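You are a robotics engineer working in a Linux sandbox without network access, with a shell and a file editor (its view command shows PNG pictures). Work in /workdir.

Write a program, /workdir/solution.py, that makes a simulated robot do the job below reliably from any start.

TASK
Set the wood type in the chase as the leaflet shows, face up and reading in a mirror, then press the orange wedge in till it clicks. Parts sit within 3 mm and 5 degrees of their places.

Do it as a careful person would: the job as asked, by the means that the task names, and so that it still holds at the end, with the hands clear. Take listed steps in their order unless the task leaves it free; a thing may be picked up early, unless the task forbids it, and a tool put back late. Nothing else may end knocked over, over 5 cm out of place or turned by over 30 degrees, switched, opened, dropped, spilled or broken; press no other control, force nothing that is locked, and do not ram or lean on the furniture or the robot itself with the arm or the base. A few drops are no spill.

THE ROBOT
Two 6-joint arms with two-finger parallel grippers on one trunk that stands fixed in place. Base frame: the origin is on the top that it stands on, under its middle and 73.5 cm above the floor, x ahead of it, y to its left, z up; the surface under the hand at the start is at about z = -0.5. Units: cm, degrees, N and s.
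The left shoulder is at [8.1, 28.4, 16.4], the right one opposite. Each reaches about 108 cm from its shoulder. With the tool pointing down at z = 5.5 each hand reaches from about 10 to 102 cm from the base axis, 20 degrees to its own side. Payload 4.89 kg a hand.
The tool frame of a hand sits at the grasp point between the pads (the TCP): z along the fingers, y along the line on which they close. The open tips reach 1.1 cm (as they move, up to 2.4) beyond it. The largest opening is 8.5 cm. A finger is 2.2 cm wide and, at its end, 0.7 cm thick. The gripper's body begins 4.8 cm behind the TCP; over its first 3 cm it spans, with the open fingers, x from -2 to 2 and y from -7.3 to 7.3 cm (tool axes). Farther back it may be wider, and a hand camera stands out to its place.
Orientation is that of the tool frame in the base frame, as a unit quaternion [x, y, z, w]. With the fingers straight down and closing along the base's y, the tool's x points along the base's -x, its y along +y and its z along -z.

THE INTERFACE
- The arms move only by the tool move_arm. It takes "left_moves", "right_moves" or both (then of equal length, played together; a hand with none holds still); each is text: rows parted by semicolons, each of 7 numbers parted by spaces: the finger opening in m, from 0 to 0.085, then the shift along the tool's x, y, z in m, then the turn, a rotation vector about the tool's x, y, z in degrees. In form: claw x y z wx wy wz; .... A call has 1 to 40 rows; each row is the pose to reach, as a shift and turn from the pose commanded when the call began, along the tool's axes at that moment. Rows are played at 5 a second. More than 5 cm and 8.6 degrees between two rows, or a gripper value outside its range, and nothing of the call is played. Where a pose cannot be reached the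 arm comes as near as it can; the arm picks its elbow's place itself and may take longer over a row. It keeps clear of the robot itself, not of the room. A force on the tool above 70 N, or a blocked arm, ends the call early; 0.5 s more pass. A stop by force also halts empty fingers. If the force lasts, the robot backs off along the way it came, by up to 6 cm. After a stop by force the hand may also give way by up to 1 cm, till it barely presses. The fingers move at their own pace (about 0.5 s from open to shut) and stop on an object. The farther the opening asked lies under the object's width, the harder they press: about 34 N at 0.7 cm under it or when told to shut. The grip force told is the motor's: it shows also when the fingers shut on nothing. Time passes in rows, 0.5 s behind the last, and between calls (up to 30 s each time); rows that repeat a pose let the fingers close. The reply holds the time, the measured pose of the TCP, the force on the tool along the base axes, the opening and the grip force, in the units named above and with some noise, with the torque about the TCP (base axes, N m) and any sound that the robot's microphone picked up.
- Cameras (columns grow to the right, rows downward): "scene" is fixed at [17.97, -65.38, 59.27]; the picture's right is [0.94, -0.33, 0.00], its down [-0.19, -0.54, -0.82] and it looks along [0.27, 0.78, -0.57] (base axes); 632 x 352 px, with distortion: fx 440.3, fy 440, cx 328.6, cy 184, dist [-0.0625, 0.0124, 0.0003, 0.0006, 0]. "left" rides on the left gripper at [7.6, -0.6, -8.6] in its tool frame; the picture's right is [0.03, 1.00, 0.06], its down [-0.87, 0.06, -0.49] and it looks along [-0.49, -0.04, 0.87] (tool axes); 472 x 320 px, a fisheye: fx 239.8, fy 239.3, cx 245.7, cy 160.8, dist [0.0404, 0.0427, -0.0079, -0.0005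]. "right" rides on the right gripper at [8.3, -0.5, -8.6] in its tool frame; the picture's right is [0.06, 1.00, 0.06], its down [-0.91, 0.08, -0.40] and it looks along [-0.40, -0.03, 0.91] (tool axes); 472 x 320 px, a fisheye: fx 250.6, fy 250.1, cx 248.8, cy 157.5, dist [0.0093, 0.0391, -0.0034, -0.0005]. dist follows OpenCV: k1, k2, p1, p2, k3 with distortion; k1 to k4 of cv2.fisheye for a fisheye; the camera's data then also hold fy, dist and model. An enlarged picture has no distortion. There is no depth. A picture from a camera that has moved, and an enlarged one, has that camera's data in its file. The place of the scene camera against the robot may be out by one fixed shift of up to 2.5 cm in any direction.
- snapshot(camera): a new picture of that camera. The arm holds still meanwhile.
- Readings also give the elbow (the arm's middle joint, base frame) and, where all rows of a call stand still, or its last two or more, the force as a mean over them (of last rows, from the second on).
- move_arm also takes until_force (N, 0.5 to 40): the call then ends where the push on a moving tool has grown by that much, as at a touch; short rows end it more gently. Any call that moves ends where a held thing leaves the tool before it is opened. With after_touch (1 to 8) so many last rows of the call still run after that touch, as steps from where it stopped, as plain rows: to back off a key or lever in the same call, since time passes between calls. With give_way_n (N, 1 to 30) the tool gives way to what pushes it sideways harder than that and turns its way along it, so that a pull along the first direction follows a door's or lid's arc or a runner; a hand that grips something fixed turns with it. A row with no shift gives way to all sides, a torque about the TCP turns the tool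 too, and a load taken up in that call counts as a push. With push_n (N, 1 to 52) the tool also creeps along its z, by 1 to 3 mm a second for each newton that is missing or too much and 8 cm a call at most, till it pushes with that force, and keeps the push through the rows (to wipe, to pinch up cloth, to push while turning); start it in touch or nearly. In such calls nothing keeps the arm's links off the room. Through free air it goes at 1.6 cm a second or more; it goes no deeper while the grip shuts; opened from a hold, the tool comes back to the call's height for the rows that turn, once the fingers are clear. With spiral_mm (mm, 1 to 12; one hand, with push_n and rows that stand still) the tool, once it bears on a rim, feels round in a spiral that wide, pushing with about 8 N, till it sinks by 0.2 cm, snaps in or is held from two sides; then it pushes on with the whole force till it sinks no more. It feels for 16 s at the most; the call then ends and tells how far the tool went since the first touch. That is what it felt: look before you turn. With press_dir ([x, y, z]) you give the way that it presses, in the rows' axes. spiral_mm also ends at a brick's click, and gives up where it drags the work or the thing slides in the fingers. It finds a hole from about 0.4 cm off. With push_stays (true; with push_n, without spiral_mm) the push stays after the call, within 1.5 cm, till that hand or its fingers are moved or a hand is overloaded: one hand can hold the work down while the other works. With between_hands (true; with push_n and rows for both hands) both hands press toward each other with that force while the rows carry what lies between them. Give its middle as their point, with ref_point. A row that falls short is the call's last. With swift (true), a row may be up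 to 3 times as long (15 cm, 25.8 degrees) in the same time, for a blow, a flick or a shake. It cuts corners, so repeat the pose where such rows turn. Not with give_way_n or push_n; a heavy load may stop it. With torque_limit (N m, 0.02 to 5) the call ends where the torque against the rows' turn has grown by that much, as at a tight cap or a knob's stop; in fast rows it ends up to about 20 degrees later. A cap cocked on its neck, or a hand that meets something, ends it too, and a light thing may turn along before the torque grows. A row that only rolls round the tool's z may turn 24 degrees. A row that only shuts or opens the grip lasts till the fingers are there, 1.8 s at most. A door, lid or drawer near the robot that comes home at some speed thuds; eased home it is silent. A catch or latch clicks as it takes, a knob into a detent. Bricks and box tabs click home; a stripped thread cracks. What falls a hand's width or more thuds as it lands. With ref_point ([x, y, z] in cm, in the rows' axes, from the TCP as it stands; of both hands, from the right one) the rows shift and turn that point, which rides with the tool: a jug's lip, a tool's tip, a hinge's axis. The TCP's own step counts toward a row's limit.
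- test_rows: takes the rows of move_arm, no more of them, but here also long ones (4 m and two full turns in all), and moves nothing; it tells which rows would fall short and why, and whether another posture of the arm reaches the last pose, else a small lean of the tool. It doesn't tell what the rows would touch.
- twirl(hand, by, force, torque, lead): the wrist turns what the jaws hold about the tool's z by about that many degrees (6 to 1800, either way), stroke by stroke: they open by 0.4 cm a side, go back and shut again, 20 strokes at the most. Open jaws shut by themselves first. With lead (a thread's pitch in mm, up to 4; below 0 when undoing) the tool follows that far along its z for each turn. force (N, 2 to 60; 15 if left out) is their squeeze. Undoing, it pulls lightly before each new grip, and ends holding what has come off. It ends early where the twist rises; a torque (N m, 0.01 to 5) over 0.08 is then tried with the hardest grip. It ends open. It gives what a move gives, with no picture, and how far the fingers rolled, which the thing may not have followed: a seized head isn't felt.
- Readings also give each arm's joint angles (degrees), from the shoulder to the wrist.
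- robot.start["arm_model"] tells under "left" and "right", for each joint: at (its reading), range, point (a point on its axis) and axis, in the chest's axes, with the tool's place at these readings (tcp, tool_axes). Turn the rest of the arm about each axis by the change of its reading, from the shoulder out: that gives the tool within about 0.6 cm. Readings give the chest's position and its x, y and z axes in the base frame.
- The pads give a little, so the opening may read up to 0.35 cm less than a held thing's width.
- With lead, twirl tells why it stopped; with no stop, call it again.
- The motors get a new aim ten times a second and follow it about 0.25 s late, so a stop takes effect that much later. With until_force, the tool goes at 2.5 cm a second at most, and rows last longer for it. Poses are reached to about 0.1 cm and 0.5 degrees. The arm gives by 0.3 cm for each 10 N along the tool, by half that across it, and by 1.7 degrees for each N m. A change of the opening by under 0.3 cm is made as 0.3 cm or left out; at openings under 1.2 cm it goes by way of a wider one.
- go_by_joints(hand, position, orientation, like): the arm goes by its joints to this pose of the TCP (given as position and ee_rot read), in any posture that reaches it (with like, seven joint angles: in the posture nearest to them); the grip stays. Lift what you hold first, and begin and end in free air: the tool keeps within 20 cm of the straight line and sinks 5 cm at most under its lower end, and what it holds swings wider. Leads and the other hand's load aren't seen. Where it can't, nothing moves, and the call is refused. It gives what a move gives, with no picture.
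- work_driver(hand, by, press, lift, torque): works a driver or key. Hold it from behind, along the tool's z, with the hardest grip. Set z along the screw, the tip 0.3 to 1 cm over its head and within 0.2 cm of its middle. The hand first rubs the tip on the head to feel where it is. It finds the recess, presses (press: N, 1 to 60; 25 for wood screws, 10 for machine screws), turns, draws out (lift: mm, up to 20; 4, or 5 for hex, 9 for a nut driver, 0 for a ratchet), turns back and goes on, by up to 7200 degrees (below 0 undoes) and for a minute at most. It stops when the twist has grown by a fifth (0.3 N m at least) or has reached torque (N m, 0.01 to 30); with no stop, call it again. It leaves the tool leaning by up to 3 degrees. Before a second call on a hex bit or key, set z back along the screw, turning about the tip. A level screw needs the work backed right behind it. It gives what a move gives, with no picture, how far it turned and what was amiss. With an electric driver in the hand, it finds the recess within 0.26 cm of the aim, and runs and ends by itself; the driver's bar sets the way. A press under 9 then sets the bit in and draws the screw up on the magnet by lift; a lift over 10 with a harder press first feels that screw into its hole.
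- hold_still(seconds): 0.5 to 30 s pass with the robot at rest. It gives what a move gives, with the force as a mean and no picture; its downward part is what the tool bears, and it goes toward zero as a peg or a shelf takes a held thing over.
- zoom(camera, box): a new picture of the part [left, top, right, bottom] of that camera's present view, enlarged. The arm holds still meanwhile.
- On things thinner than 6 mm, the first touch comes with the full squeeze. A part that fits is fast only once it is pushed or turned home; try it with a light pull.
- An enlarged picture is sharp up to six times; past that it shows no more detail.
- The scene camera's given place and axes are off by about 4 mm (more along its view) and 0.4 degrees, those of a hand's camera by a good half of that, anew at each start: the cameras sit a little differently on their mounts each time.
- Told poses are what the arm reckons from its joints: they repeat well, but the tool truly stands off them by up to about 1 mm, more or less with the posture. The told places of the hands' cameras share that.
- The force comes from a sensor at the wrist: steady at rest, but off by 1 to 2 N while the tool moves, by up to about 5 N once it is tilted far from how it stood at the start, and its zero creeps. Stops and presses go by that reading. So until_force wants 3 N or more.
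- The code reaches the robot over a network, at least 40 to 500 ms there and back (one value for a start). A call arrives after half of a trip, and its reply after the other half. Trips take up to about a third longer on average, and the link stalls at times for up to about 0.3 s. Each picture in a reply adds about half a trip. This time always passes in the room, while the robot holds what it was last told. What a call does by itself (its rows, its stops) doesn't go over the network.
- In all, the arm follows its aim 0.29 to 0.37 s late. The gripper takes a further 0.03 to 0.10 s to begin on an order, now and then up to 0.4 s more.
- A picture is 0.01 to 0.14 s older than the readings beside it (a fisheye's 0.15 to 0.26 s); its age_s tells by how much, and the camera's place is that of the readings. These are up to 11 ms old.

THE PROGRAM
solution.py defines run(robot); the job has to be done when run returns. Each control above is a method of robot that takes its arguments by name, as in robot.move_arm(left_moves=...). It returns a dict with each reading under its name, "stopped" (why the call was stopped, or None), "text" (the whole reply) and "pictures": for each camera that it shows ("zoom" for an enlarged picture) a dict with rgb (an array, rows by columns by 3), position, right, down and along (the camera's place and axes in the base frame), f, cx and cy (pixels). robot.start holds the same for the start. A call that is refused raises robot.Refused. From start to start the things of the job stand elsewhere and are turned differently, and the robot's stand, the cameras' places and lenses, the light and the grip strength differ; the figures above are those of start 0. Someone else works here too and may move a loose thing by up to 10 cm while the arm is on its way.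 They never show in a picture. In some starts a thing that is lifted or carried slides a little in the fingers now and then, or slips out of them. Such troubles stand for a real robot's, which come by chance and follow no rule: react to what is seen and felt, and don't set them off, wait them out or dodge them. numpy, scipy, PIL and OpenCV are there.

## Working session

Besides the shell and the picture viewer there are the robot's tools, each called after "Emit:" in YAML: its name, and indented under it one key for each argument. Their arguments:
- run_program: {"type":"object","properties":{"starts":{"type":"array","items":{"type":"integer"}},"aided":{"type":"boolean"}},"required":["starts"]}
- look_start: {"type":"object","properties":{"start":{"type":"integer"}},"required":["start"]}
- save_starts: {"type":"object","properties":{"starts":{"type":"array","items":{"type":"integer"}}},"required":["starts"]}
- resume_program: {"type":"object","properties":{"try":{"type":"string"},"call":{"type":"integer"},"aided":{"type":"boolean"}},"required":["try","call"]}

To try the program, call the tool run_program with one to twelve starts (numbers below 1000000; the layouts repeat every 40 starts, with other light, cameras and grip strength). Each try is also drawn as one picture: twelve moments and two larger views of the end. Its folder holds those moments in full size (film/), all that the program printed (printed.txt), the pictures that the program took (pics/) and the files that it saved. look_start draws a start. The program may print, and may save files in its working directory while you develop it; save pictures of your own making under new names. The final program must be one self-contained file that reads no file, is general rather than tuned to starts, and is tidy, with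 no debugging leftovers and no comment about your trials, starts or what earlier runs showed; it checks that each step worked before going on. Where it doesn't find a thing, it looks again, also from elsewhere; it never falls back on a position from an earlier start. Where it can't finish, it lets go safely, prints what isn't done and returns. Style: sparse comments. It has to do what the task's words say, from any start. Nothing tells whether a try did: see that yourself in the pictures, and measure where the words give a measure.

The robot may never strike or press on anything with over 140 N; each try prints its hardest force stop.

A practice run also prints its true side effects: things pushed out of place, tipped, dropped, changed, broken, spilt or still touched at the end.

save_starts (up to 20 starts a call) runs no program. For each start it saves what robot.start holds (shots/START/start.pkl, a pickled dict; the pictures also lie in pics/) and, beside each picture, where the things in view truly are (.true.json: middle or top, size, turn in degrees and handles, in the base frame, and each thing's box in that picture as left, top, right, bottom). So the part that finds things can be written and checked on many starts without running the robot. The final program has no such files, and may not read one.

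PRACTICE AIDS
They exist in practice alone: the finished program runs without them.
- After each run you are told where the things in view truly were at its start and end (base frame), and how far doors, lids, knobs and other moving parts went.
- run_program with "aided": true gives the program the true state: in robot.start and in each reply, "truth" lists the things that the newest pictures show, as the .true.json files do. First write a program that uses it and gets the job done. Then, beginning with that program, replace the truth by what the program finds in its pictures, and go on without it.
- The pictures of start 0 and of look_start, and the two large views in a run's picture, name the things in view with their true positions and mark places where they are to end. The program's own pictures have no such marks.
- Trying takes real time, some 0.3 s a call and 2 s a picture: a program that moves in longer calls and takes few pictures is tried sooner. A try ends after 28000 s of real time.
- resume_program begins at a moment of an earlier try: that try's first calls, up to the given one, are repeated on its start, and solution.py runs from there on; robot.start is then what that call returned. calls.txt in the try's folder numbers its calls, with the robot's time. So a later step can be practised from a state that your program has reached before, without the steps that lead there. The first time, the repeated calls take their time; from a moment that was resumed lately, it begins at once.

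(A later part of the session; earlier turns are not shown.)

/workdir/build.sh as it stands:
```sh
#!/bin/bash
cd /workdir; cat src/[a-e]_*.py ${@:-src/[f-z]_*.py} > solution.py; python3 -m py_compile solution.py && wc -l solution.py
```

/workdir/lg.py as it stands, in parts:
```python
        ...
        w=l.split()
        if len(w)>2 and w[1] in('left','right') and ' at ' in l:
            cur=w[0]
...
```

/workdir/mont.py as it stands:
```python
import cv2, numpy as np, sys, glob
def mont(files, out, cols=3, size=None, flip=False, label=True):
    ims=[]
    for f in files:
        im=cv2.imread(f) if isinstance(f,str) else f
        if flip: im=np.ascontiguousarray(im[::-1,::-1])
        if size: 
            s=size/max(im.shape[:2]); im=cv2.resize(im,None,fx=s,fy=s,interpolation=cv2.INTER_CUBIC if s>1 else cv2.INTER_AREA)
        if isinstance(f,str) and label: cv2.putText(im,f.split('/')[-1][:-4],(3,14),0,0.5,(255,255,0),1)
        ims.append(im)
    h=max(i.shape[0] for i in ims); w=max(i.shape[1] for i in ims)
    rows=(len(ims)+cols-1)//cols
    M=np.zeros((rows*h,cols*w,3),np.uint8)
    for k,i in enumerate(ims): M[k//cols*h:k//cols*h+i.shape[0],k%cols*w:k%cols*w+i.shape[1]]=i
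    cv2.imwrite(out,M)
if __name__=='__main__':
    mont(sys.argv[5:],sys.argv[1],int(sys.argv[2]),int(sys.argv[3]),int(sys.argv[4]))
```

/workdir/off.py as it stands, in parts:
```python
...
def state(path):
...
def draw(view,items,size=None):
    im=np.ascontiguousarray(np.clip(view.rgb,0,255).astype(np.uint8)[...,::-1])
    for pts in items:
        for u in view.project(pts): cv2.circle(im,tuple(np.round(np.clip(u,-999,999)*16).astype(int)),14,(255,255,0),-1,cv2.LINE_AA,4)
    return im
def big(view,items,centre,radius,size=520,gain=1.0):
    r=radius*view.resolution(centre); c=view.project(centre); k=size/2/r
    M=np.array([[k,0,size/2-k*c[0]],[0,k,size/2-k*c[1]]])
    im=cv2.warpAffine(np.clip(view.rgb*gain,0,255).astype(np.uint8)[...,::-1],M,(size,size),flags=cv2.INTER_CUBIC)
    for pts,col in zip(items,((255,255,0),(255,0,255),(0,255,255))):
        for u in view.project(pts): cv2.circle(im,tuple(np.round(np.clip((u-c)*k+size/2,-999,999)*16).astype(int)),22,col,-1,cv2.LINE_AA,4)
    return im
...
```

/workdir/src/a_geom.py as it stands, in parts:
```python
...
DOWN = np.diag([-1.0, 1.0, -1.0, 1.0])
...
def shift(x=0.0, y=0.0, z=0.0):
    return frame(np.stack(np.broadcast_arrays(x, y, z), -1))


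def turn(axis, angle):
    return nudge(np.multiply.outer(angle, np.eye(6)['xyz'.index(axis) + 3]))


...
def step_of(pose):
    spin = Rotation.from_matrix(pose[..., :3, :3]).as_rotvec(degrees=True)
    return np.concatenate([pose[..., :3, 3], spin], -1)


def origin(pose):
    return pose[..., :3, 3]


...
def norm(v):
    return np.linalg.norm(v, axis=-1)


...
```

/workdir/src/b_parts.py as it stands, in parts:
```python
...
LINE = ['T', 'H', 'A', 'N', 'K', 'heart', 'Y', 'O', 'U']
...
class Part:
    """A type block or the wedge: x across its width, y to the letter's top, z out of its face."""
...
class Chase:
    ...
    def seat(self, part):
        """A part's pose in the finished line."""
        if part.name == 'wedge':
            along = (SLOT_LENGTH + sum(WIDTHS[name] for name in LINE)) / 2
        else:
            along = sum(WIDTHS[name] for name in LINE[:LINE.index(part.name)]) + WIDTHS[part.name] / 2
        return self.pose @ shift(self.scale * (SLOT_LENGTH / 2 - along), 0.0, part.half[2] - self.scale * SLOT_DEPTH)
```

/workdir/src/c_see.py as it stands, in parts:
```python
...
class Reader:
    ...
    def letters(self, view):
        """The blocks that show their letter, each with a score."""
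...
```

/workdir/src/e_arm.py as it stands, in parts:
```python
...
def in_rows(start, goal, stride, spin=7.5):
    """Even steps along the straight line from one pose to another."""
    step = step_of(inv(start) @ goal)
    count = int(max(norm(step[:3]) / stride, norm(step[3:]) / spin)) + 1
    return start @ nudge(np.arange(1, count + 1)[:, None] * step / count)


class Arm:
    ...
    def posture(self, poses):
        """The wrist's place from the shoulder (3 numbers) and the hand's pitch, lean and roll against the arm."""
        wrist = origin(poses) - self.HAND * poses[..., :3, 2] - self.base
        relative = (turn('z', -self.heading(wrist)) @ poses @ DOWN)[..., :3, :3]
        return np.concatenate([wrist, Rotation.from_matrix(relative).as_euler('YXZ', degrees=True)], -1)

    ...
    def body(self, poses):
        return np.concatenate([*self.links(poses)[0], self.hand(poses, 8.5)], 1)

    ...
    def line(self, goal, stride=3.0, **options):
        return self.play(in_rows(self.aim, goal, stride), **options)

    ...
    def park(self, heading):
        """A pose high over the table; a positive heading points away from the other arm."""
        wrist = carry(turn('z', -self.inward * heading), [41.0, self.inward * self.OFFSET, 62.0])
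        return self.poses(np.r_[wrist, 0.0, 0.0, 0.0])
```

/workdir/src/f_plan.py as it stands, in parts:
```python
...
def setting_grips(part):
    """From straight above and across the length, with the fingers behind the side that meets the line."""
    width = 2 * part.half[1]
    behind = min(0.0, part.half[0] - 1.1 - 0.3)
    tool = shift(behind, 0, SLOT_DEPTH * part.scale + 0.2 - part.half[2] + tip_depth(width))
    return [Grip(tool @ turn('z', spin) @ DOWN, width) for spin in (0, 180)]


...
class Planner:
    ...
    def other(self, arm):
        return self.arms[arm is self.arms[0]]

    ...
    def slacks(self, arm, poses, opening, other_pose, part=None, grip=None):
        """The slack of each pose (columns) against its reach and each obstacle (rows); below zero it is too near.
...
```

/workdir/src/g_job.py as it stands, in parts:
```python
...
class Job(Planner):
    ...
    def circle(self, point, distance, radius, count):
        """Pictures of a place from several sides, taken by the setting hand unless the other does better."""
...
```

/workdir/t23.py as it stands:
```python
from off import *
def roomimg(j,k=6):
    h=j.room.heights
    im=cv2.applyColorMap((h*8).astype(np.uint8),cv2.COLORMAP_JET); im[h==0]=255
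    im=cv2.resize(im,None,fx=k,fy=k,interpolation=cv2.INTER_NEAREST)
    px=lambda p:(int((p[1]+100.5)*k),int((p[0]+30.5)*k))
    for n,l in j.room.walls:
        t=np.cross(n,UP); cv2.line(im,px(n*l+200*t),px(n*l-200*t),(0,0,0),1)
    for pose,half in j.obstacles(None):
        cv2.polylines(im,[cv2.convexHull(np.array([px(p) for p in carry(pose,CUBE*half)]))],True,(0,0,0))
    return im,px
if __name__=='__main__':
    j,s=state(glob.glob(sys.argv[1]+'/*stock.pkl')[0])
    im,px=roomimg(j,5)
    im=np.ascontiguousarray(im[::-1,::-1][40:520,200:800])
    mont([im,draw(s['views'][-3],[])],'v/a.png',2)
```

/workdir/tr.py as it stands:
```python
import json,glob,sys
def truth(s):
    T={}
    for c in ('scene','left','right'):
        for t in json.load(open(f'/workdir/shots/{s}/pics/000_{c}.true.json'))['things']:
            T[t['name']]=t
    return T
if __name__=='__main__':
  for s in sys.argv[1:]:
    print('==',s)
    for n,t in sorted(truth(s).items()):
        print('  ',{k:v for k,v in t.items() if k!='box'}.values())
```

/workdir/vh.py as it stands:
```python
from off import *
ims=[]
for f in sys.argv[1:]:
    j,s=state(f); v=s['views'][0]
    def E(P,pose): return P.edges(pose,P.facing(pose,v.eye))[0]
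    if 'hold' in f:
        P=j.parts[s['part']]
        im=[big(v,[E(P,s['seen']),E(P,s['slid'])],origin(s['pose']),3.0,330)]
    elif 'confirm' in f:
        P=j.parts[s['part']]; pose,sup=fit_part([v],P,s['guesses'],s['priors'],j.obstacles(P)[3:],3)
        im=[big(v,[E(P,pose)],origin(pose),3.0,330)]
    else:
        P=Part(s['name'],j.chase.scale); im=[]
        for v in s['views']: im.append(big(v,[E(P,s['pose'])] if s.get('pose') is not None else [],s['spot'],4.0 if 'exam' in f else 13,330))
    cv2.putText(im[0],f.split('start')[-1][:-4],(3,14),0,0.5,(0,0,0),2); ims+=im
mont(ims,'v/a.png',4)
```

Emit:
run_program:
  starts: [4,5,6,7,8,9,11,12,13,16]

```text
start 4: the program ran to its end; ended at 1705 s after 653 calls; force stops 2, the hardest at 101 N; side effects: none; picture: runs/020_start4/film.png
truly, at the start (base frame, cm): letter t type block middle [5.9, 13.1, 0.4], turned 31.0 degrees; letter h type block middle [19.4, 17.2, 0.4], turned -128.0 degrees; letter a type block middle [40.8, 38.6, 0.4], turned -121.0 degrees; letter n type block middle [33.2, -2.9, 0.4], turned -35.0 degrees; letter k type block middle [43.7, 15.5, 0.4], turned 114.0 degrees; heart type block middle [25.9, 20.2, 0.4], turned 115.0 degrees; letter y type block middle [40.4, 21.9, 0.4], turned 66.0 degrees; letter o type block middle [16.3, 39.2, 0.4], turned 95.0 degrees; letter u type block middle [8.6, -12.1, 0.4], turned -132.0 degrees; lock wedge middle [21.0, -1.9, 0.0], turned 166.0 degrees; type leaflet middle [61.2, 17.6, 13.3], turned -95.0 degrees; letter e type block middle [41.5, 49.6, 0.2], turned 96.0 degrees; letter l type block middle [42.7, -11.7, 0.7], turned -119.0 degrees; yellow ribbon spool middle [41.7, -22.2, 2.3], turned 54.0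 degrees; dispenser cheek middle [27.3, -18.0, 3.2], turned 15.0 degrees
truly, at the end (base frame, cm): letter t type block middle [31.4, 9.1, 1.2], turned -95.0 degrees; letter h type block middle [31.6, 11.2, 1.2], turned 85.0 degrees; letter a type block middle [31.8, 13.5, 1.2], turned -95.0 degrees; letter n type block middle [31.9, 15.8, 1.2], turned -95.0 degrees; letter k type block middle [32.2, 18.1, 1.2], turned -95.0 degrees; heart type block middle [32.4, 20.6, 1.2], turned -95.0 degrees; letter y type block middle [32.6, 23.1, 1.2], turned -95.0 degrees; letter o type block middle [15.4, 38.4, 0.4], turned -92.0 degrees; letter u type block middle [8.6, -12.1, 0.4], turned -132.0 degrees; lock wedge middle [21.0, -1.9, 0.0], turned 166.0 degrees
truly, parts that move: top right supply chest drawer slides from 0 (shut) to 343 (open) mm: 0 at the start, 0 to 0 on the way, 0 at the end; desk lamp switch slides from 0 (shut) to 2 (open) mm: -0 at the start, -0 to -0 on the way, -0 at the end; second right supply chest drawer slides from 0 (shut) to 343 (open) mm: 0 at the start, 0 to 0 on the way, 0 at the end
Not done: the O block was not found. Not set: O, U, wedge.

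start 5: the program ran to its end; ended at 645 s after 293 calls; force stops 0; side effects: none; picture: runs/020_start5/film.png
truly, at the start (base frame, cm): letter t type block middle [17.0, -18.8, 0.3], turned 107.0 degrees; letter h type block middle [21.4, -10.2, 0.3], turned -109.0 degrees; letter a type block middle [31.0, 28.6, 0.3], turned 27.0 degrees; letter n type block middle [12.2, 4.5, 0.3], turned -170.0 degrees; letter k type block middle [10.6, 24.8, 0.3], turned -70.0 degrees; heart type block middle [32.1, 7.8, 0.3], turned -149.0 degrees; letter y type block middle [31.7, 19.6, 0.3], turned 132.0 degrees; letter o type block middle [35.3, 0.3, 0.3], turned -53.0 degrees; letter u type block middle [24.9, 21.3, 0.3], turned -15.0 degrees; lock wedge middle [26.2, -10.7, -0.1], turned 140.0 degrees; type leaflet middle [49.0, 20.4, 12.8], turned -75.0 degrees; letter e type block middle [18.9, 33.7, 0.0], turned 142.0 degrees; letter l type block middle [30.7, -15.7, 0.2], turned -26.0 degrees; yellow ribbon spool middle [43.2, -29.3, 2.5], turned -67.0 degrees; dispenser cheek middle [30.9, -26.4, 2.6], turned 29.0 degrees; blue ribbon spool middle [45.4, -34.5, 2.7], turned -68.0 degrees
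truly, at the end (base frame, cm): letter t type block middle [22.9, -1.5, 1.2], turned -75.0 degrees; letter h type block middle [22.3, 0.6, 1.2], turned 105.0 degrees; letter a type block middle [21.7, 2.9, 1.2], turned -75.0 degrees; letter n type block middle [21.1, 5.2, 1.2], turned 105.0 degrees; letter k type block middle [20.5, 7.4, 1.2], turned -75.0 degrees; heart type block middle [19.9, 9.9, 1.2], turned -75.0 degrees; letter y type block middle [19.3, 12.3, 1.2], turned -75.0 degrees; letter o type block middle [18.7, 14.6, 1.2], turned 105.0 degrees; letter u type block middle [18.1, 16.8, 1.2], turned -75.0 degrees; lock wedge middle [17.6, 18.8, 1.1], turned -75.0 degrees
The line is set and the wedge has clicked in.

start 6: the program ran to its end; ended at 751 s after 312 calls; force stops 0; side effects: none; picture: runs/020_start6/film.png
truly, at the start (base frame, cm): letter t type block middle [37.2, 57.6, 0.2], turned -170.0 degrees; letter h type block middle [31.7, 72.7, 0.2], turned 29.0 degrees; letter a type block middle [28.3, 17.6, 0.2], turned 134.0 degrees; letter n type block middle [44.9, 55.1, 0.2], turned -100.0 degrees; letter k type block middle [45.6, 30.5, 0.2], turned 123.0 degrees; heart type block middle [24.0, 42.2, 0.2], turned -87.0 degrees; letter y type block middle [28.4, 36.9, 0.2], turned 172.0 degrees; letter o type block middle [17.4, 25.9, 0.2], turned -99.0 degrees; letter u type block middle [40.1, 41.9, 0.2], turned -106.0 degrees; lock wedge middle [45.2, 49.9, -0.2], turned -29.0 degrees; yellow ribbon spool middle [35.5, 0.4, 2.6], turned 90.0 degrees; blue ribbon spool middle [35.5, -5.6, 2.8], turned 90.0 degrees; letter l type block middle [37.2, 7.4, 0.2], turned -109.0 degrees; red ribbon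 spool middle [35.4, -12.1, 2.7], turned 90.0 degrees; spool rest middle [35.5, -6.1, 0.0], turned -90.0 degrees; letter e type block middle [45.2, 71.1, -0.1], turned 92.0 degrees
truly, at the end (base frame, cm): letter t type block middle [31.6, 29.2, 1.0], turned -105.0 degrees; letter h type block middle [32.1, 31.2, 1.0], turned -105.0 degrees; letter a type block middle [32.7, 33.4, 1.0], turned -105.0 degrees; letter n type block middle [33.3, 35.6, 1.0], turned 75.0 degrees; letter k type block middle [33.9, 37.7, 1.0], turned -105.0 degrees; heart type block middle [34.4, 40.0, 1.0], turned -105.0 degrees; letter y type block middle [35.1, 42.3, 1.0], turned -105.0 degrees; letter o type block middle [35.6, 44.4, 1.0], turned 75.0 degrees; letter u type block middle [36.2, 46.5, 1.0], turned -105.0 degrees; lock wedge middle [36.7, 48.4, 1.0], turned -104.0 degrees
The line is set and the wedge has clicked in.

start 7: the program ran to its end; ended at 584 s after 277 calls; force stops 0; side effects: none; picture: runs/020_start7/film.png
truly, at the start (base frame, cm): letter t type block middle [36.2, 39.8, 0.5], turned -76.0 degrees; letter h type block middle [42.7, 6.4, 0.5], turned -145.0 degrees; letter a type block middle [39.3, -9.9, 0.5], turned -161.0 degrees; letter n type block middle [33.8, 11.5, 0.5], turned -31.0 degrees; letter k type block middle [20.3, -0.9, 0.5], turned 48.0 degrees; heart type block middle [38.5, -17.5, 0.5], turned 141.0 degrees; letter y type block middle [21.0, 10.5, 0.5], turned -5.0 degrees; letter o type block middle [46.7, 22.7, 0.5], turned 142.0 degrees; letter u type block middle [46.6, 32.6, 0.5], turned -150.0 degrees; lock wedge middle [23.4, -13.2, 0.2], turned -97.0 degrees; type leaflet middle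 [57.6, -2.5, 12.6], turned -87.0 degrees; letter e type block middle [36.1, 26.4, 0.5], turned -119.0 degrees; letter l type block middle [34.7, -22.5, 0.5], turned -126.0 degrees; yellow ribbon spool middle [44.4, -36.1, 2.7], turned 64.0 degrees
truly, at the end (base frame, cm): letter t type block middle [28.0, -7.2, 1.3], turned -87.0 degrees; letter h type block middle [28.0, -5.2, 1.3], turned 93.0 degrees; letter a type block middle [27.8, -2.9, 1.3], turned -87.0 degrees; letter n type block middle [27.7, -0.7, 1.3], turned -87.0 degrees; letter k type block middle [27.6, 1.5, 1.3], turned -87.0 degrees; heart type block middle [27.4, 3.9, 1.3], turned -87.0 degrees; letter y type block middle [27.3, 6.2, 1.3], turned -87.0 degrees; letter o type block middle [27.2, 8.5, 1.3], turned 93.0 degrees; letter u type block middle [27.0, 10.6, 1.3], turned -87.0 degrees; lock wedge middle [26.9, 12.6, 1.3], turned 93.0 degrees
The line is set and the wedge has clicked in.

start 8: the program ran to its end; ended at 654 s after 302 calls; force stops 0; side effects: none; picture: runs/020_start8/film.png
truly, at the start (base frame, cm): letter t type block middle [17.1, 14.4, 0.2], turned 165.0 degrees; letter h type block middle [23.2, 28.3, 0.2], turned -39.0 degrees; letter a type block middle [45.8, 6.5, 0.2], turned 82.0 degrees; letter n type block middle [20.3, -24.8, 0.2], turned -153.0 degrees; letter k type block middle [42.2, 13.9, 0.2], turned 124.0 degrees; heart type block middle [36.9, 26.7, 0.2], turned 153.0 degrees; letter y type block middle [24.6, -3.6, 0.2], turned 68.0 degrees; letter o type block middle [40.2, -0.5, 0.2], turned -16.0 degrees; letter u type block middle [39.9, 42.4, 0.2], turned 62.0 degrees; lock wedge middle [26.0, 13.5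, -0.1], turned 156.0 degrees; type leaflet middle [63.3, 3.7, 12.3], turned -101.0 degrees; letter e type block middle [45.2, 31.6, 0.2], turned -146.0 degrees; letter l type block middle [37.4, -25.6, 0.3], turned -84.0 degrees
truly, at the end (base frame, cm): letter t type block middle [31.0, -3.2, 1.0], turned -98.0 degrees; letter h type block middle [31.2, -1.1, 1.0], turned 82.0 degrees; letter a type block middle [31.5, 1.0, 1.0], turned -98.0 degrees; letter n type block middle [31.9, 3.2, 1.0], turned -98.0 degrees; letter k type block middle [32.2, 5.4, 1.0], turned -98.0 degrees; heart type block middle [32.5, 7.7, 1.0], turned -98.0 degrees; letter y type block middle [32.9, 10.0, 1.0], turned -98.0 degrees; letter o type block middle [33.1, 12.2, 1.0], turned 82.0 degrees; letter u type block middle [33.5, 14.3, 1.0], turned -98.0 degrees; lock wedge middle [33.8, 16.2, 1.0], turned 82.0 degrees
The line is set and the wedge has clicked in.

start 9: the program ran to its end; ended at 638 s after 308 calls; force stops 0; side effects: none; picture: runs/020_start9/film.png
truly, at the start (base frame, cm): letter t type block middle [19.1, 22.7, 1.1], turned 46.0 degrees; letter h type block middle [27.4, 13.4, 1.1], turned -71.0 degrees; letter a type block middle [29.3, 24.3, 1.1], turned 177.0 degrees; letter n type block middle [12.2, -28.0, 1.1], turned -79.0 degrees; letter k type block middle [45.6, 22.2, 1.1], turned 107.0 degrees; heart type block middle [37.1, -0.5, 1.1], turned 169.0 degrees; letter y type block middle [43.0, 16.4, 1.1], turned 178.0 degrees; letter o type block middle [15.0, -2.5, 1.1], turned 101.0 degrees; letter u type block middle [44.8, -1.3, 1.1], turned -144.0 degrees; lock wedge middle [38.1, -6.0, 0.7], turned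 -85.0 degrees; type leaflet middle [62.6, 2.9, 12.3], turned -98.0 degrees; letter l type block middle [35.2, -20.4, 1.1], turned -136.0 degrees; letter e type block middle [44.0, 27.3, 1.1], turned -116.0 degrees; yellow ribbon spool middle [38.7, -34.5, 3.7], turned 84.0 degrees
truly, at the end (base frame, cm): letter t type block middle [30.1, -6.0, 1.9], turned -98.0 degrees; letter h type block middle [30.4, -4.0, 1.9], turned 82.0 degrees; letter a type block middle [30.7, -1.8, 1.9], turned -98.0 degrees; letter n type block middle [31.0, 0.4, 1.9], turned -98.0 degrees; letter k type block middle [31.4, 2.5, 1.9], turned -98.0 degrees; heart type block middle [31.7, 4.9, 1.9], turned -98.0 degrees; letter y type block middle [32.0, 7.2, 1.9], turned -98.0 degrees; letter o type block middle [32.4, 9.4, 1.9], turned -98.0 degrees; letter u type block middle [32.7, 11.5, 1.9], turned -98.0 degrees; lock wedge middle [32.9, 13.4, 1.8], turned -98.0 degrees
The line is set and the wedge has clicked in.

start 11: the program ran to its end; ended at 853 s after 350 calls; force stops 0; side effects: none; picture: runs/020_start11/film.png
truly, at the start (base frame, cm): letter t type block middle [14.9, 30.3, 0.6], turned 89.0 degrees; letter h type block middle [16.9, 5.4, 0.6], turned 107.0 degrees; letter a type block middle [27.6, -6.8, 0.6], turned 29.0 degrees; letter n type block middle [20.1, -14.3, 0.6], turned -115.0 degrees; letter k type block middle [30.7, 11.1, 0.6], turned -2.0 degrees; heart type block middle [14.5, -11.1, 0.6], turned 20.0 degrees; letter y type block middle [36.5, 37.9, 0.6], turned -5.0 degrees; letter o type block middle [8.4, -0.5, 0.6], turned 168.0 degrees; letter u type block middle [29.1, -17.0, 0.6], turned -158.0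 degrees; lock wedge middle [40.4, 13.9, 0.3], turned 135.0 degrees; type leaflet middle [54.2, 16.8, 12.9], turned -77.0 degrees; yellow ribbon spool middle [47.1, -19.1, 2.7], turned 62.0 degrees; blue ribbon spool middle [44.4, -24.2, 3.1], turned 62.0 degrees; letter e type block middle [22.6, 44.2, 0.5], turned 162.0 degrees; letter l type block middle [32.7, -12.8, 0.6], turned -110.0 degrees; spool rest middle [44.2, -24.5, 0.3], turned -118.0 degrees
truly, at the end (base frame, cm): letter t type block middle [25.1, 1.4, 1.4], turned -77.0 degrees; letter h type block middle [24.7, 3.4, 1.4], turned -77.0 degrees; letter a type block middle [24.1, 5.6, 1.4], turned -77.0 degrees; letter n type block middle [23.6, 7.8, 1.4], turned -77.0 degrees; letter k type block middle [23.1, 9.9, 1.4], turned -77.0 degrees; heart type block middle [22.6, 12.2, 1.4], turned -77.0 degrees; letter y type block middle [30.1, 17.0, 0.6], turned -36.0 degrees; letter o type block middle [8.4, -0.5, 0.6], turned 168.0 degrees; letter u type block middle [29.1, -17.0, 0.6], turned -158.0 degrees; lock wedge middle [40.4, 13.9, 0.3], turned 135.0 degrees
Not done: the Y block could not be set: it took too many moves. Not set: Y, O, U, wedge.

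start 12: the program ran to its end; ended at 664 s after 292 calls; force stops 0; side effects: none; picture: runs/020_start12/film.png
truly, at the start (base frame, cm): letter t type block middle [44.6, 23.7, 0.5], turned 75.0 degrees; letter h type block middle [45.8, 63.1, 0.5], turned -44.0 degrees; letter a type block middle [21.6, 64.3, 0.5], turned -26.0 degrees; letter n type block middle [45.5, 57.8, 0.5], turned -103.0 degrees; letter k type block middle [31.7, 79.4, 0.5], turned 52.0 degrees; heart type block middle [50.1, 71.8, 0.5], turned -163.0 degrees; letter y type block middle [35.4, 40.4, 0.5], turned 12.0 degrees; letter o type block middle [15.2, 48.7, 0.5], turned -103.0 degrees; letter u type block middle [52.5, 62.0, 0.5], turned -1.0 degrees; lock wedge middle [25.3, 39.8, 0.2], turned -42.0 degrees; blue ribbon spool middle [39.7, 5.1, 3.1], turned 88.0 degrees; yellow ribbon spool middle [39.9, 10.6, 3.0], turned 88.0 degrees; red ribbon spool middle [39.5, -0.7, 3.1], turned 88.0 degrees; spool rest middle [39.7, 4.7, 0.3], turned -92.0 degrees; dispenser cheek middle [27.4, 17.6, 3.1], turned -13.0 degrees; dispenser leaflet middle [52.4, -14.9, 11.8], turned -108.0 degrees
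truly, at the end (base frame, cm): letter t type block middle [36.6, 48.6, 1.3], turned -104.0 degrees; letter h type block middle [37.2, 50.6, 1.3], turned 76.0 degrees; letter a type block middle [37.7, 52.7, 1.3], turned -104.0 degrees; letter n type block middle [38.2, 54.9, 1.3], turned 76.0 degrees; letter k type block middle [38.8, 57.0, 1.3], turned -104.0 degrees; heart type block middle [39.4, 59.3, 1.3], turned -104.0 degrees; letter y type block middle [40.0, 61.6, 1.3], turned -104.0 degrees; letter o type block middle [40.5, 63.7, 1.3], turned 76.0 degrees; letter u type block middle [41.0, 65.8, 1.3], turned -104.0 degrees; lock wedge middle [41.5, 67.7, 1.3], turned 76.0 degrees
The line is set and the wedge has clicked in.

start 13: the program ran to its end; ended at 679 s after 330 calls; force stops 0; side effects: none; picture: runs/020_start13/film.png
truly, at the start (base frame, cm): letter t type block middle [24.2, 19.8, 0.8], turned 153.0 degrees; letter h type block middle [7.2, 58.7, 0.8], turned 154.0 degrees; letter a type block middle [19.5, 3.5, 0.8], turned -172.0 degrees; letter n type block middle [37.3, 6.4, 0.8], turned -104.0 degrees; letter k type block middle [39.1, 19.4, 0.8], turned 4.0 degrees; heart type block middle [21.5, 31.1, 0.8], turned 2.0 degrees; letter y type block middle [26.4, 4.3, 0.8], turned 87.0 degrees; letter o type block middle [23.7, 51.6, 0.8], turned -37.0 degrees; letter u type block middle [18.8, 21.2, 0.8], turned 71.0 degrees; lock wedge middle [27.2, -3.0, 0.5], turned -92.0 degrees; type leaflet middle [56.9, 23.5, 13.7], turned -86.0 degrees; letter l type block middle [39.9, -7.4, 0.8], turned -121.0 degrees; yellow ribbon spool middle [48.7, -18.0, 3.1], turned 127.0 degrees; blue ribbon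 spool middle [48.8, -23.3, 3.1], turned -98.0 degrees; dispenser cheek middle [30.1, -18.7, 3.3], turned 47.0 degrees; letter e type block middle [30.7, 59.1, 0.8], turned -34.0 degrees
truly, at the end (base frame, cm): letter t type block middle [30.2, 13.4, 1.6], turned -84.0 degrees; letter h type block middle [29.9, 15.5, 1.6], turned -84.0 degrees; letter a type block middle [29.6, 17.7, 1.6], turned -84.0 degrees; letter n type block middle [29.4, 20.0, 1.6], turned 96.0 degrees; letter k type block middle [29.2, 22.2, 1.6], turned -84.0 degrees; heart type block middle [28.9, 24.6, 1.6], turned -84.0 degrees; letter y type block middle [28.7, 27.0, 1.6], turned -84.0 degrees; letter o type block middle [28.4, 29.2, 1.6], turned 96.0 degrees; letter u type block middle [28.2, 31.4, 1.6], turned -83.0 degrees; lock wedge middle [28.0, 33.3, 1.6], turned 96.0 degrees
The line is set and the wedge has clicked in.

start 16: the program ran to its end; ended at 635 s after 289 calls; force stops 0; side effects: none; picture: runs/020_start16/film.png
truly, at the start (base frame, cm): letter t type block middle [17.4, 33.8, 0.2], turned -78.0 degrees; letter h type block middle [36.0, 28.3, 0.2], turned -106.0 degrees; letter a type block middle [21.8, -0.8, 0.2], turned -89.0 degrees; letter n type block middle [17.2, -19.9, 0.2], turned 103.0 degrees; letter k type block middle [18.8, 5.2, 0.2], turned 54.0 degrees; heart type block middle [37.9, 5.4, 0.2], turned -74.0 degrees; letter y type block middle [45.4, -10.2, 0.2], turned -141.0 degrees; letter o type block middle [41.1, -4.7, 0.2], turned 106.0 degrees; letter u type block middle [38.4, 14.2, 0.2], turned 110.0 degrees; lock wedge middle [44.1, 11.0, -0.1], turned -2.0 degrees; letter e type block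 middle [30.3, 35.9, 0.2], turned -59.0 degrees; type leaflet middle [61.9, 5.7, 11.9], turned -91.0 degrees; yellow ribbon spool middle [46.0, -32.7, 2.8], turned 80.0 degrees; letter l type block middle [35.7, -21.8, 0.0], turned -76.0 degrees; blue ribbon spool middle [45.0, -38.3, 2.4], turned 80.0 degrees; dispenser cheek middle [33.7, -32.6, 3.0], turned -38.0 degrees
truly, at the end (base frame, cm): letter t type block middle [30.9, -5.8, 1.0], turned -87.0 degrees; letter h type block middle [30.8, -3.7, 1.0], turned 93.0 degrees; letter a type block middle [30.7, -1.5, 1.0], turned -87.0 degrees; letter n type block middle [30.6, 0.8, 1.0], turned -87.0 degrees; letter k type block middle [30.5, 3.1, 1.0], turned -87.0 degrees; heart type block middle [30.4, 5.5, 1.0], turned -87.0 degrees; letter y type block middle [30.3, 7.9, 1.0], turned -87.0 degrees; letter o type block middle [30.1, 10.2, 1.0], turned -87.0 degrees; letter u type block middle [30.0, 12.4, 1.0], turned -87.0 degrees; lock wedge middle [29.9, 14.4, 1.0], turned 93.0 degrees
The line is set and the wedge has clicked in.
```

```bash
cd /workdir; sed -i "s/out.append(cur+l\[2:150\])/out.append(cur+'!'+re.sub(r'.*arm can: row \\\\d+ .row \\\\d+: (the arm would)?','',l[3:])[:90])/" lg.py; python3 lg.py 020 | cut -c1-1800
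```

```text
Traceback (most recent call last):
  File "/workdir/lg.py", line 9, in <module>
    if w[2]!='seat' and cur!='wedge' or 'dare 0.0' not in l: out.append(f"{cur}:{w[1][0]}{'S' if w[2]=='seat' else 'R'}{float(w[w.index('tilt')+1]):.0f}"+'!'*('dare 0.0' not in l))
                                                                                                                                ~~~~~~~^^^^^^^^
ValueError: 'tilt' is not in list
```

```bash
cd /workdir && sed -i "s/and ' at ' in l:/and ' tilt ' in l:/" lg.py; python3 lg.py 020 | cut -c1-1700
```

```text
020_start4 left 6 0.96|search wedge|ex wedge 0.97|TROUBLE H it was not gripped|LOST H moved|search H|A down [[-0.73, 0.03, 0.92]|K! stopped in row 16 (left hand): the held thing left the tool; the commanded pose is now th|SHORT left stopped in row 16 (left hand): the held thing left the tool; the|LOST K it left the fingers|search K|O:lR50!|O! meet the robot's body; short by 0.7 cm and 0.0 degrees)"]|SHORT left None [25.17, 21.42, 3.52] [25.11, 21.41, 6.54] ight_width: 8.53|O! meet the robot's body; short by 0.9 cm and 5.0 degrees)"]|SHORT left None [18.2, 38.51, 6.75] [18.16, 39.44, 6.55] ]|LOST O the left arm did not get through|search O|O! stopped in row 3 (left hand): the arm was blocked (arm near the robot's body); the comman|SHORT left stopped in row 3 (left hand): the arm was blocked (arm near the |circle 2/3|O! stopped in row 20 (left hand): the force on the tool passed its limit at 101 N (the readi|SHORT left stopped in row 20 (left hand): the force on the tool passed its |O! stopped in row 4 (left hand): the force on the tool passed its limit at 93 N (the reading|SHORT left stopped in row 4 (left hand): the force on the tool passed its l|O! meet the robot's body; short by 2.3 cm and 1.0 degrees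)"]|O! meet the robot's body; short by 3.8 cm and 2.0 degrees)"]|O! meet the robot's body; short by 0.8 cm and 7.0 degrees)"]|SHORT left None [-30.53, 6.38, 18.46] [14.87, 53.33, 3.01]  0.0|circle 0/3|ex O 0.0|ex O 0.1 up [0.15, -0.97, -0.2]|ex O 0.0|ex O 0.14 up [1.0, -0.06, 0.05]|ex O 0.2 up [-0.0, -0.02, -1.0]|ex O 0.13 up [0.02, 1.0, 0.07]|ex O 0.27 up [-0.02, 0.0, -1.0]|ex O 0.38 up [0.16, -0.01, -0.99]|ex O 0.44 up [-0.32, 0.8, -0.51]|ex O 0.32 up [0.5, 0.04, -0.86]|e
020_start5 right 6 0.95|ex wedge 1.0|N:rR15|FINAL [] -0.14..-0.04 press 53.6
020_start6 left 6 0.94|ex wedge 0.99|heart:lR28|Y:lR15|O:lR28|U:lR0|U down [[-0.7, 0.06, 0.89]|U down [[-0.68, 0.01, 0.81]|U! None {'the left tool went since the first touch': [-0.05, -0.12, 0.03]} []|U spiral[-0.51, -0.06, -0.02]|FINAL [] -0.14..-0.04 press 15.3
020_start7 left 6 0.84|search wedge|ex wedge 0.92|FINAL [] -0.19..-0.02 press 5.7
020_start8 left 6 0.98|search wedge|ex wedge 0.99|H:lR15|FINAL [] -0.17..-0.04 press 6.3
020_start9 left 6 0.97|ex wedge 0.98|T:lR15|H:lR0|TROUBLE K it was not gripped|LOST K moved|search K|U down [[-0.71, -0.02, 0.84]|FINAL [] -0.16..-0.03 press 9.6
020_start11 left 6 0.9|ex wedge 0.96|T:lR40|Y:lR0|Y:lR0|Y:lR0|Y:lR0|Y:lR0|Y:lR0|Y:lR0|Y:lR0|Y:lR0|Y:lR0|Y:lR0|Y:lR0|Y:lR0|Y:lR0 press []
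020_start12 left 6 1.0|ex wedge 0.97|K:lR15|O:lR50!|FINAL [] -0.12..-0.03 press 24.2
020_start13 left 6 0.87|ex wedge 0.99|T:lR15|H:lR15|hold K 0.65/0.71|heart:lR28|hold Y 0.41/0.92 SLID [0.06, -0.01, -0.64, -0.0, -0.02, -0.05]|TROUBLE Y it slid in the fingers|O:lR15|wedge! meet the robot's body; short by 0.4 cm and 0.0 degrees)"]|FINAL [] -0.2..-0.04 press 4.1
020_start16 right 6 0.83|ex wedge 0.99|T:rR40|N:rR15|hold N 0.72/0.72|K down [[-0.7, -0.02, 0.93]|O down [[-0.65, 0.04, 0.86]|FINAL [] -0.18..-0.05 press 6.8
```

```bash
cd /workdir && sed -n '/^O left/,$p' runs/020_start4/log.txt | grep -v '^chest\|^right' | cut -c1-330 | head -42; ls runs/020_start4 | head -12
```

```text
O left [24.0, 23.0, 0.26] at [16.22, 39.31, 0.3] tilt 50.0 dare 2.0 t 569.3
 confirm O 0.99 0.87 1.0 [-0.03, 0.01, -0.0, 0.37, -0.18, 0.08]
 pick [-0.03, 0.04, -0.06] w 2.41 2.41 33.8 [0.2, 0.2, -0.6]
  ! None {} ["left hand out of reach, approached as far as the arm can: row 2 (row 2: the arm would meet the robot's body; short by 0.7 cm and 0.0 degrees)"]
SHORT left None [25.17, 21.42, 3.52] [25.11, 21.41, 6.54] ight_width: 8.53
left joints allow a turn about the tool's z of: [160.0, -190.0]
  ! None {} ["left hand out of reach, approached as far as the arm can: row 11 (row 11: the arm would meet the robot's body; short by 0.9 cm and 5.0 degrees)"]
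SHORT left None [18.2, 38.51, 6.75] [18.16, 39.44, 6.55] ]
left joints allow a turn about the tool's z of: [160.0, 0.0]
LOST O the left arm did not get through
search O [18.09, 38.54, 12.32]
  ! stopped in row 3 (left hand): the arm was blocked (arm near the robot's body); the commanded pose is now the measured one {} []
SHORT left stopped in row 3 (left hand): the arm was blocked (arm near the robot's body); the commanded pose is now the measured one [18.09, 38.54, 12.3] [20.9, 49.02, 18.42] 8]
left joints allow a turn about the tool's z of: [0.0, -40.0]
stops so far: 1
stopped in row 3 (left hand): the arm was blocked (arm near the robot's body); the commanded pose is now the measured one
 circle left [18.09, 38.54, 0.17] 32.0 3 2
  ! stopped in row 20 (left hand): the force on the tool passed its limit at 101 N (the readings are from after the stop); the commanded pose is now the measured one {} []
SHORT left stopped in row 20 (left hand): the force on the tool passed its limit at 101 N (the readings are from after the stop); the commanded pose is now the measured one [-29.22, 31.08, 11.75] [-3.34, 52.73, 2.77]  position: [0.0, 0.02, 16.41]
stops so far: 2, the hardest at 101 N
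stopped in row 20 (left hand): the force on the tool passed its limit at 101 N (the readings are from after the stop); the commanded pose is now the measured one
  ! stopped in row 4 (left hand): the force on the tool passed its limit at 93 N (the readings are from after the stop); the commanded pose is now the measured one {} []
SHORT left stopped in row 4 (left hand): the force on the tool passed its limit at 93 N (the readings are from after the stop); the commanded pose is now the measured one [-27.87, 31.09, 13.22] [7.55, 57.73, 6.51] t position: [0.01, 0.02, 16.41]
stops so far: 3, the hardest at 101 N
stopped in row 4 (left hand): the force on the tool passed its limit at 93 N (the readings are from after the stop); the commanded pose is now the measured one
  ! None {} ["left hand out of reach, approached as far as the arm can: row 3 (row 3: the arm would meet the robot's body; short by 2.3 cm and 1.0 degrees)"]
  ! None {} ["left hand out of reach, approached as far as the arm can: row 1 (row 1: the arm would meet the robot's body; short by 3.8 cm and 2.0 degrees)"]
  ! None {} ["left hand out of reach, approached as far as the arm can: row 1 (row 1: the arm would meet the robot's body; short by 0.8 cm and 7.0 degrees)"]
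SHORT left None [-30.53, 6.38, 18.46] [14.87, 53.33, 3.01]  0.0
left joints allow a turn about the tool's z of: [240.0, -100.0]
stops so far: 3, the hardest at 101 N
 circle left [5.89, 50.34, 0.17] 21.0 3 0
 examine O [5.89, 50.34, 0.17] 0.0
 circle left [5.89, 33.54, 0.17] 21.0 4 4
 examine O [5.89, 33.54, 0.17] 0.1 [3.4, 35.86, 1.02] up [0.15, -0.97, -0.2]
 circle left [19.2, 30.55, 1.01] 32.0 3 3
 circle left [7.0, 42.35, 0.17] 21.0 0 0
 examine O [7.0, 42.35, 0.17] 0.0
 circle left [14.6, 42.35, 0.17] 21.0 4 4
 examine O [14.6, 42.35, 0.17] 0.14 [11.95, 44.45, 3.62] up [1.0, -0.06, 0.05]
 circle left [20.82, 48.48, 1.01] 32.0 3 3
 circle left [8.62, 36.28, 0.17] 21.0 3 3
01_stock.pkl
02_search.pkl
03_search.pkl
04_examine.pkl
05_hold.pkl
06_confirm.pkl
07_search.pkl
08_search.pkl
09_search.pkl
10_examine.pkl
11_examine.pkl
12_search.pkl
```

View /workdir/runs/020_start4/film.png

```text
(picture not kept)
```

```bash
cd /workdir && cat > t25.py <<'EOF'
from off import *
for f in ('08_search','12_search'):
    j,s=state(f'runs/020_start4/{f}.pkl')
    print(f,s['spot'],[[(p.name,round(p.score,2),*origin(p.pose)[:2].round(1)) for p in j.reader.letters(v) if norm(origin(p.pose)[:2]-[15.4,38.4])<4] for v in s['views']])
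j,s=state('runs/020_start11/01_stock.pkl')
for arm in j.arms:
  for n in LINE+['wedge']:
    P=Part(n,j.chase.scale); o=[]
    for g in setting_grips(P):
        S=j.slacks(arm,shift(z=np.array([2.5,6.5]))@j.chase.seat(P)@g.tool,g.open,j.other(arm).park(5),P).min(1)
        o+=[S.argmin(),S.min().round(1),arm.posture(j.chase.seat(P)@g.tool)[5].round()]
    print(arm.side,n,o)
EOF
python3 t25.py; python3 vh.py runs/020_start4/08_search.pkl
cat > x3.py <<'EOF'


def run(robot):
    arm = Arm(robot, 'left')
    def test(poses):
        steps = step_of(inv(arm.aim) @ poses) / [100, 100, 100, 1, 1, 1]
        rows = ';'.join(' '.join(f'{value:.5f}' for value in (0.04, *step)) for step in steps)
        try:
            r = robot.test_rows(left_moves=rows)
            print({k: v for k, v in r.items() if k != 'text'}, '||', r['text'][:500])
        except robot.Refused as e:
            print('refused', e)
    arm.line(shift(40, 30, 37) @ DOWN)
    arm.line(arm.aim @ turn('z', -120))
    test(arm.aim @ turn('z', np.linspace(10, 260, 26)))
    test(in_rows(arm.aim, shift(14, 30, 10) @ DOWN, 4))
EOF
./build.sh x3.py
```

```text
08_search [38.44 17.1   0.17] [[], [], []]
12_search None [[], [], [], [], [], [], [], [], [], [], [], []]
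left T [8, 5.6, -30.0, 8, 5.6, 150.0]
left H [8, 5.6, -31.0, 8, 5.6, 149.0]
left A [8, 5.6, -33.0, 8, 5.6, 147.0]
left N [8, 5.6, -35.0, 8, 5.6, 145.0]
left K [6, 3.4, -37.0, 6, 3.4, 143.0]
left heart [6, 1.2, -39.0, 6, 1.2, 141.0]
left Y [6, -1.4, -42.0, 6, -1.4, 138.0]
left O [6, -3.4, -45.0, 6, -3.4, 135.0]
left U [6, -5.4, -49.0, 6, -5.4, 131.0]
left wedge [6, -6.9, -53.0, 6, -6.9, 127.0]
right T [8, 5.6, -127.0, 8, 5.6, 53.0]
right H [8, 5.6, -129.0, 8, 5.6, 51.0]
right A [8, 5.6, -131.0, 8, 5.6, 49.0]
right N [8, 5.6, -133.0, 8, 5.6, 47.0]
right K [4, 4.3, -134.0, 8, 5.6, 46.0]
right heart [4, 2.9, -136.0, 8, 5.6, 44.0]
right Y [4, 1.3, -138.0, 4, 4.2, 42.0]
right O [4, 0.3, -139.0, 4, 2.8, 41.0]
right U [4, -0.4, -141.0, 4, 1.5, 39.0]
right wedge [4, -0.7, -142.0, 4, -0.3, 38.0]
888 solution.py
```

View /workdir/v/a.png

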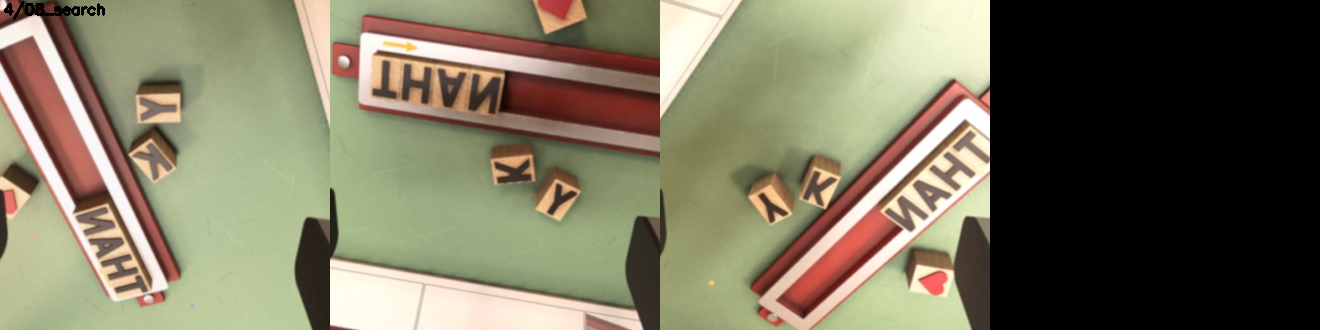

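Emit:
run_program:
  starts: [0]

```text
start 0: the program ran to its end; ended at 8 s after 4 calls; force stops 0; side effects: none; picture: runs/021_start0/film.png
truly, at the start (base frame, cm): letter t type block middle [18.0, 9.9, 0.7], turned 50.0 degrees; letter h type block middle [20.0, 1.0, 0.7], turned -100.0 degrees; letter a type block middle [30.5, 28.2, 0.7], turned -50.0 degrees; letter n type block middle [34.4, -16.6, 0.7], turned 19.0 degrees; letter k type block middle [36.4, -5.6, 0.7], turned 14.0 degrees; heart type block middle [28.3, -15.8, 0.7], turned 62.0 degrees; letter y type block middle [26.9, 21.3, 0.7], turned -56.0 degrees; letter o type block middle [19.5, 22.8, 0.7], turned -113.0 degrees; letter u type block middle [45.3, -16.1, 0.7], turned 36.0 degrees; lock wedge middle [43.6, 14.4, 0.3], turned -39.0 degrees; type leaflet middle [61.7, 0.0, 11.8], turned -87.0 degrees; letter l type block middle [41.3, -27.3, 0.6], turned -107.0 degrees; letter e type block middle [40.3, 30.1, 0.7], turned -54.0 degrees; yellow ribbon spool middle [35.2, -33.7, 3.5], turned 119.0 degrees; blue ribbon spool middle [37.8, -38.3, 3.3], turned -61.0 degrees; spool rest middle [38.0, -38.6, 0.5], turned -61.0 degrees
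truly, at the end (base frame, cm): letter t type block middle [18.0, 9.9, 0.7], turned 50.0 degrees; letter h type block middle [20.0, 1.0, 0.7], turned -100.0 degrees; letter a type block middle [30.5, 28.2, 0.7], turned -50.0 degrees; letter n type block middle [34.4, -16.6, 0.7], turned 19.0 degrees; letter k type block middle [36.4, -5.6, 0.7], turned 14.0 degrees; heart type block middle [28.3, -15.8, 0.7], turned 62.0 degrees; letter y type block middle [26.9, 21.3, 0.7], turned -56.0 degrees; letter o type block middle [19.5, 22.8, 0.7], turned -113.0 degrees; letter u type block middle [45.3, -16.1, 0.7], turned 36.0 degrees; lock wedge middle [43.6, 14.4, 0.3], turned -39.0 degrees; type leaflet middle [61.7, 0.0, 11.8], turned -87.0 degrees; letter l type block middle [41.3, -27.3, 0.6], turned -107.0 degrees; letter e type block middle [40.3, 30.1, 0.7], turned -54.0 degrees; yellow ribbon spool middle [35.2, -33.7, 3.5], turned 119.0 degrees; blue ribbon spool middle [37.8, -38.3, 3.3], turned -61.0 degrees; spool rest middle [38.0, -38.6, 0.5], turned -61.0 degrees
{'stopped': None, 'left hand would fall short': 'row 19, 20, 21, 22, 23, 24, 25, 26 (row 19: joint 6 at its end (1 is at the shoulder); short by 0.2 cm and 111.0 degrees; another posture of the arm reaches the last pose)', 'pictures': {}} || left hand would fall short: row 19, 20, 21, 22, 23, 24, 25, 26 (row 19: joint 6 at its end (1 is at the shoulder); short by 0.2 cm and 111.0 degrees; another posture of the arm reaches the last pose)
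{'stopped': None, 'left hand would fall short': "row 13, 14, 15, 16 (row 13: the arm would meet the robot's body; short by 0.9 cm and 3.0 degrees; no clear posture reaches the last pose from here; it does with the tool turned by [21.0, 21.0, 0.0] degrees about the base axes)", 'pictures': {}} || left hand would fall short: row 13, 14, 15, 16 (row 13: the arm would meet the robot's body; short by 0.9 cm and 3.0 degrees; no clear posture reaches the last pose from here; it does with the tool turned by [21.0, 21.0, 0.0] degrees about the base axes)
```

```bash
cd /workdir && head -4 runs/020_start11/log.txt | cut -c1-200; python3 - <<'EOF'
from t23 import *
j,s=state('runs/020_start11/01_stock.pkl')
print(j.room.walls)
im,px=roomimg(j,4)
L=j.arms[0]; P=Part('wedge',j.chase.scale)
for b in L.body((j.chase.seat(P)@setting_grips(P)[0].tool)[None])[0]: cv2.circle(im,px(b),int(b[3]*4),(0,120,0))
im=np.ascontiguousarray(im[::-1,::-1][40:520,100:600])
j4,s4=state('runs/020_start4/09_search.pkl')
mont([im,draw(s['views'][-3],[])]+[big(v,[],np.array([15.4,38.4,0.4]),8,330) for v in s4['views']],'v/a.png',4)
print([[(p.name,round(p.score,2),*origin(p.pose)[:2].round(1)) for p in j4.reader.letters(v)] for v in s4['views']])
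EOF
```

```text
chase left 0.62 1.0 [22.72, 10.9, 1.29] 0.98
arrow -58.73
seen {'T': (0.89, 14.8, 30.2), 'Y': (0.84, 36.3, 37.8), 'H': (0.83, 16.8, 5.3), 'U': (0.92, 28.9, -17.2), 'N': (0.91, 20.0, -14.5), 'A': (0.86, 27.4, -7.0), 'L': (0.82, 32.6, -13.0), 'heart': (0.95, 1
touch 0.25 [-0.1, -0.1, 0.4] vision 0.18
[(array([0.97, 0.26, 0.  ]), 70.7587454054046), (array([-0.41,  0.91,  0.  ]), 51.845794056744055)]
[[], []]
```

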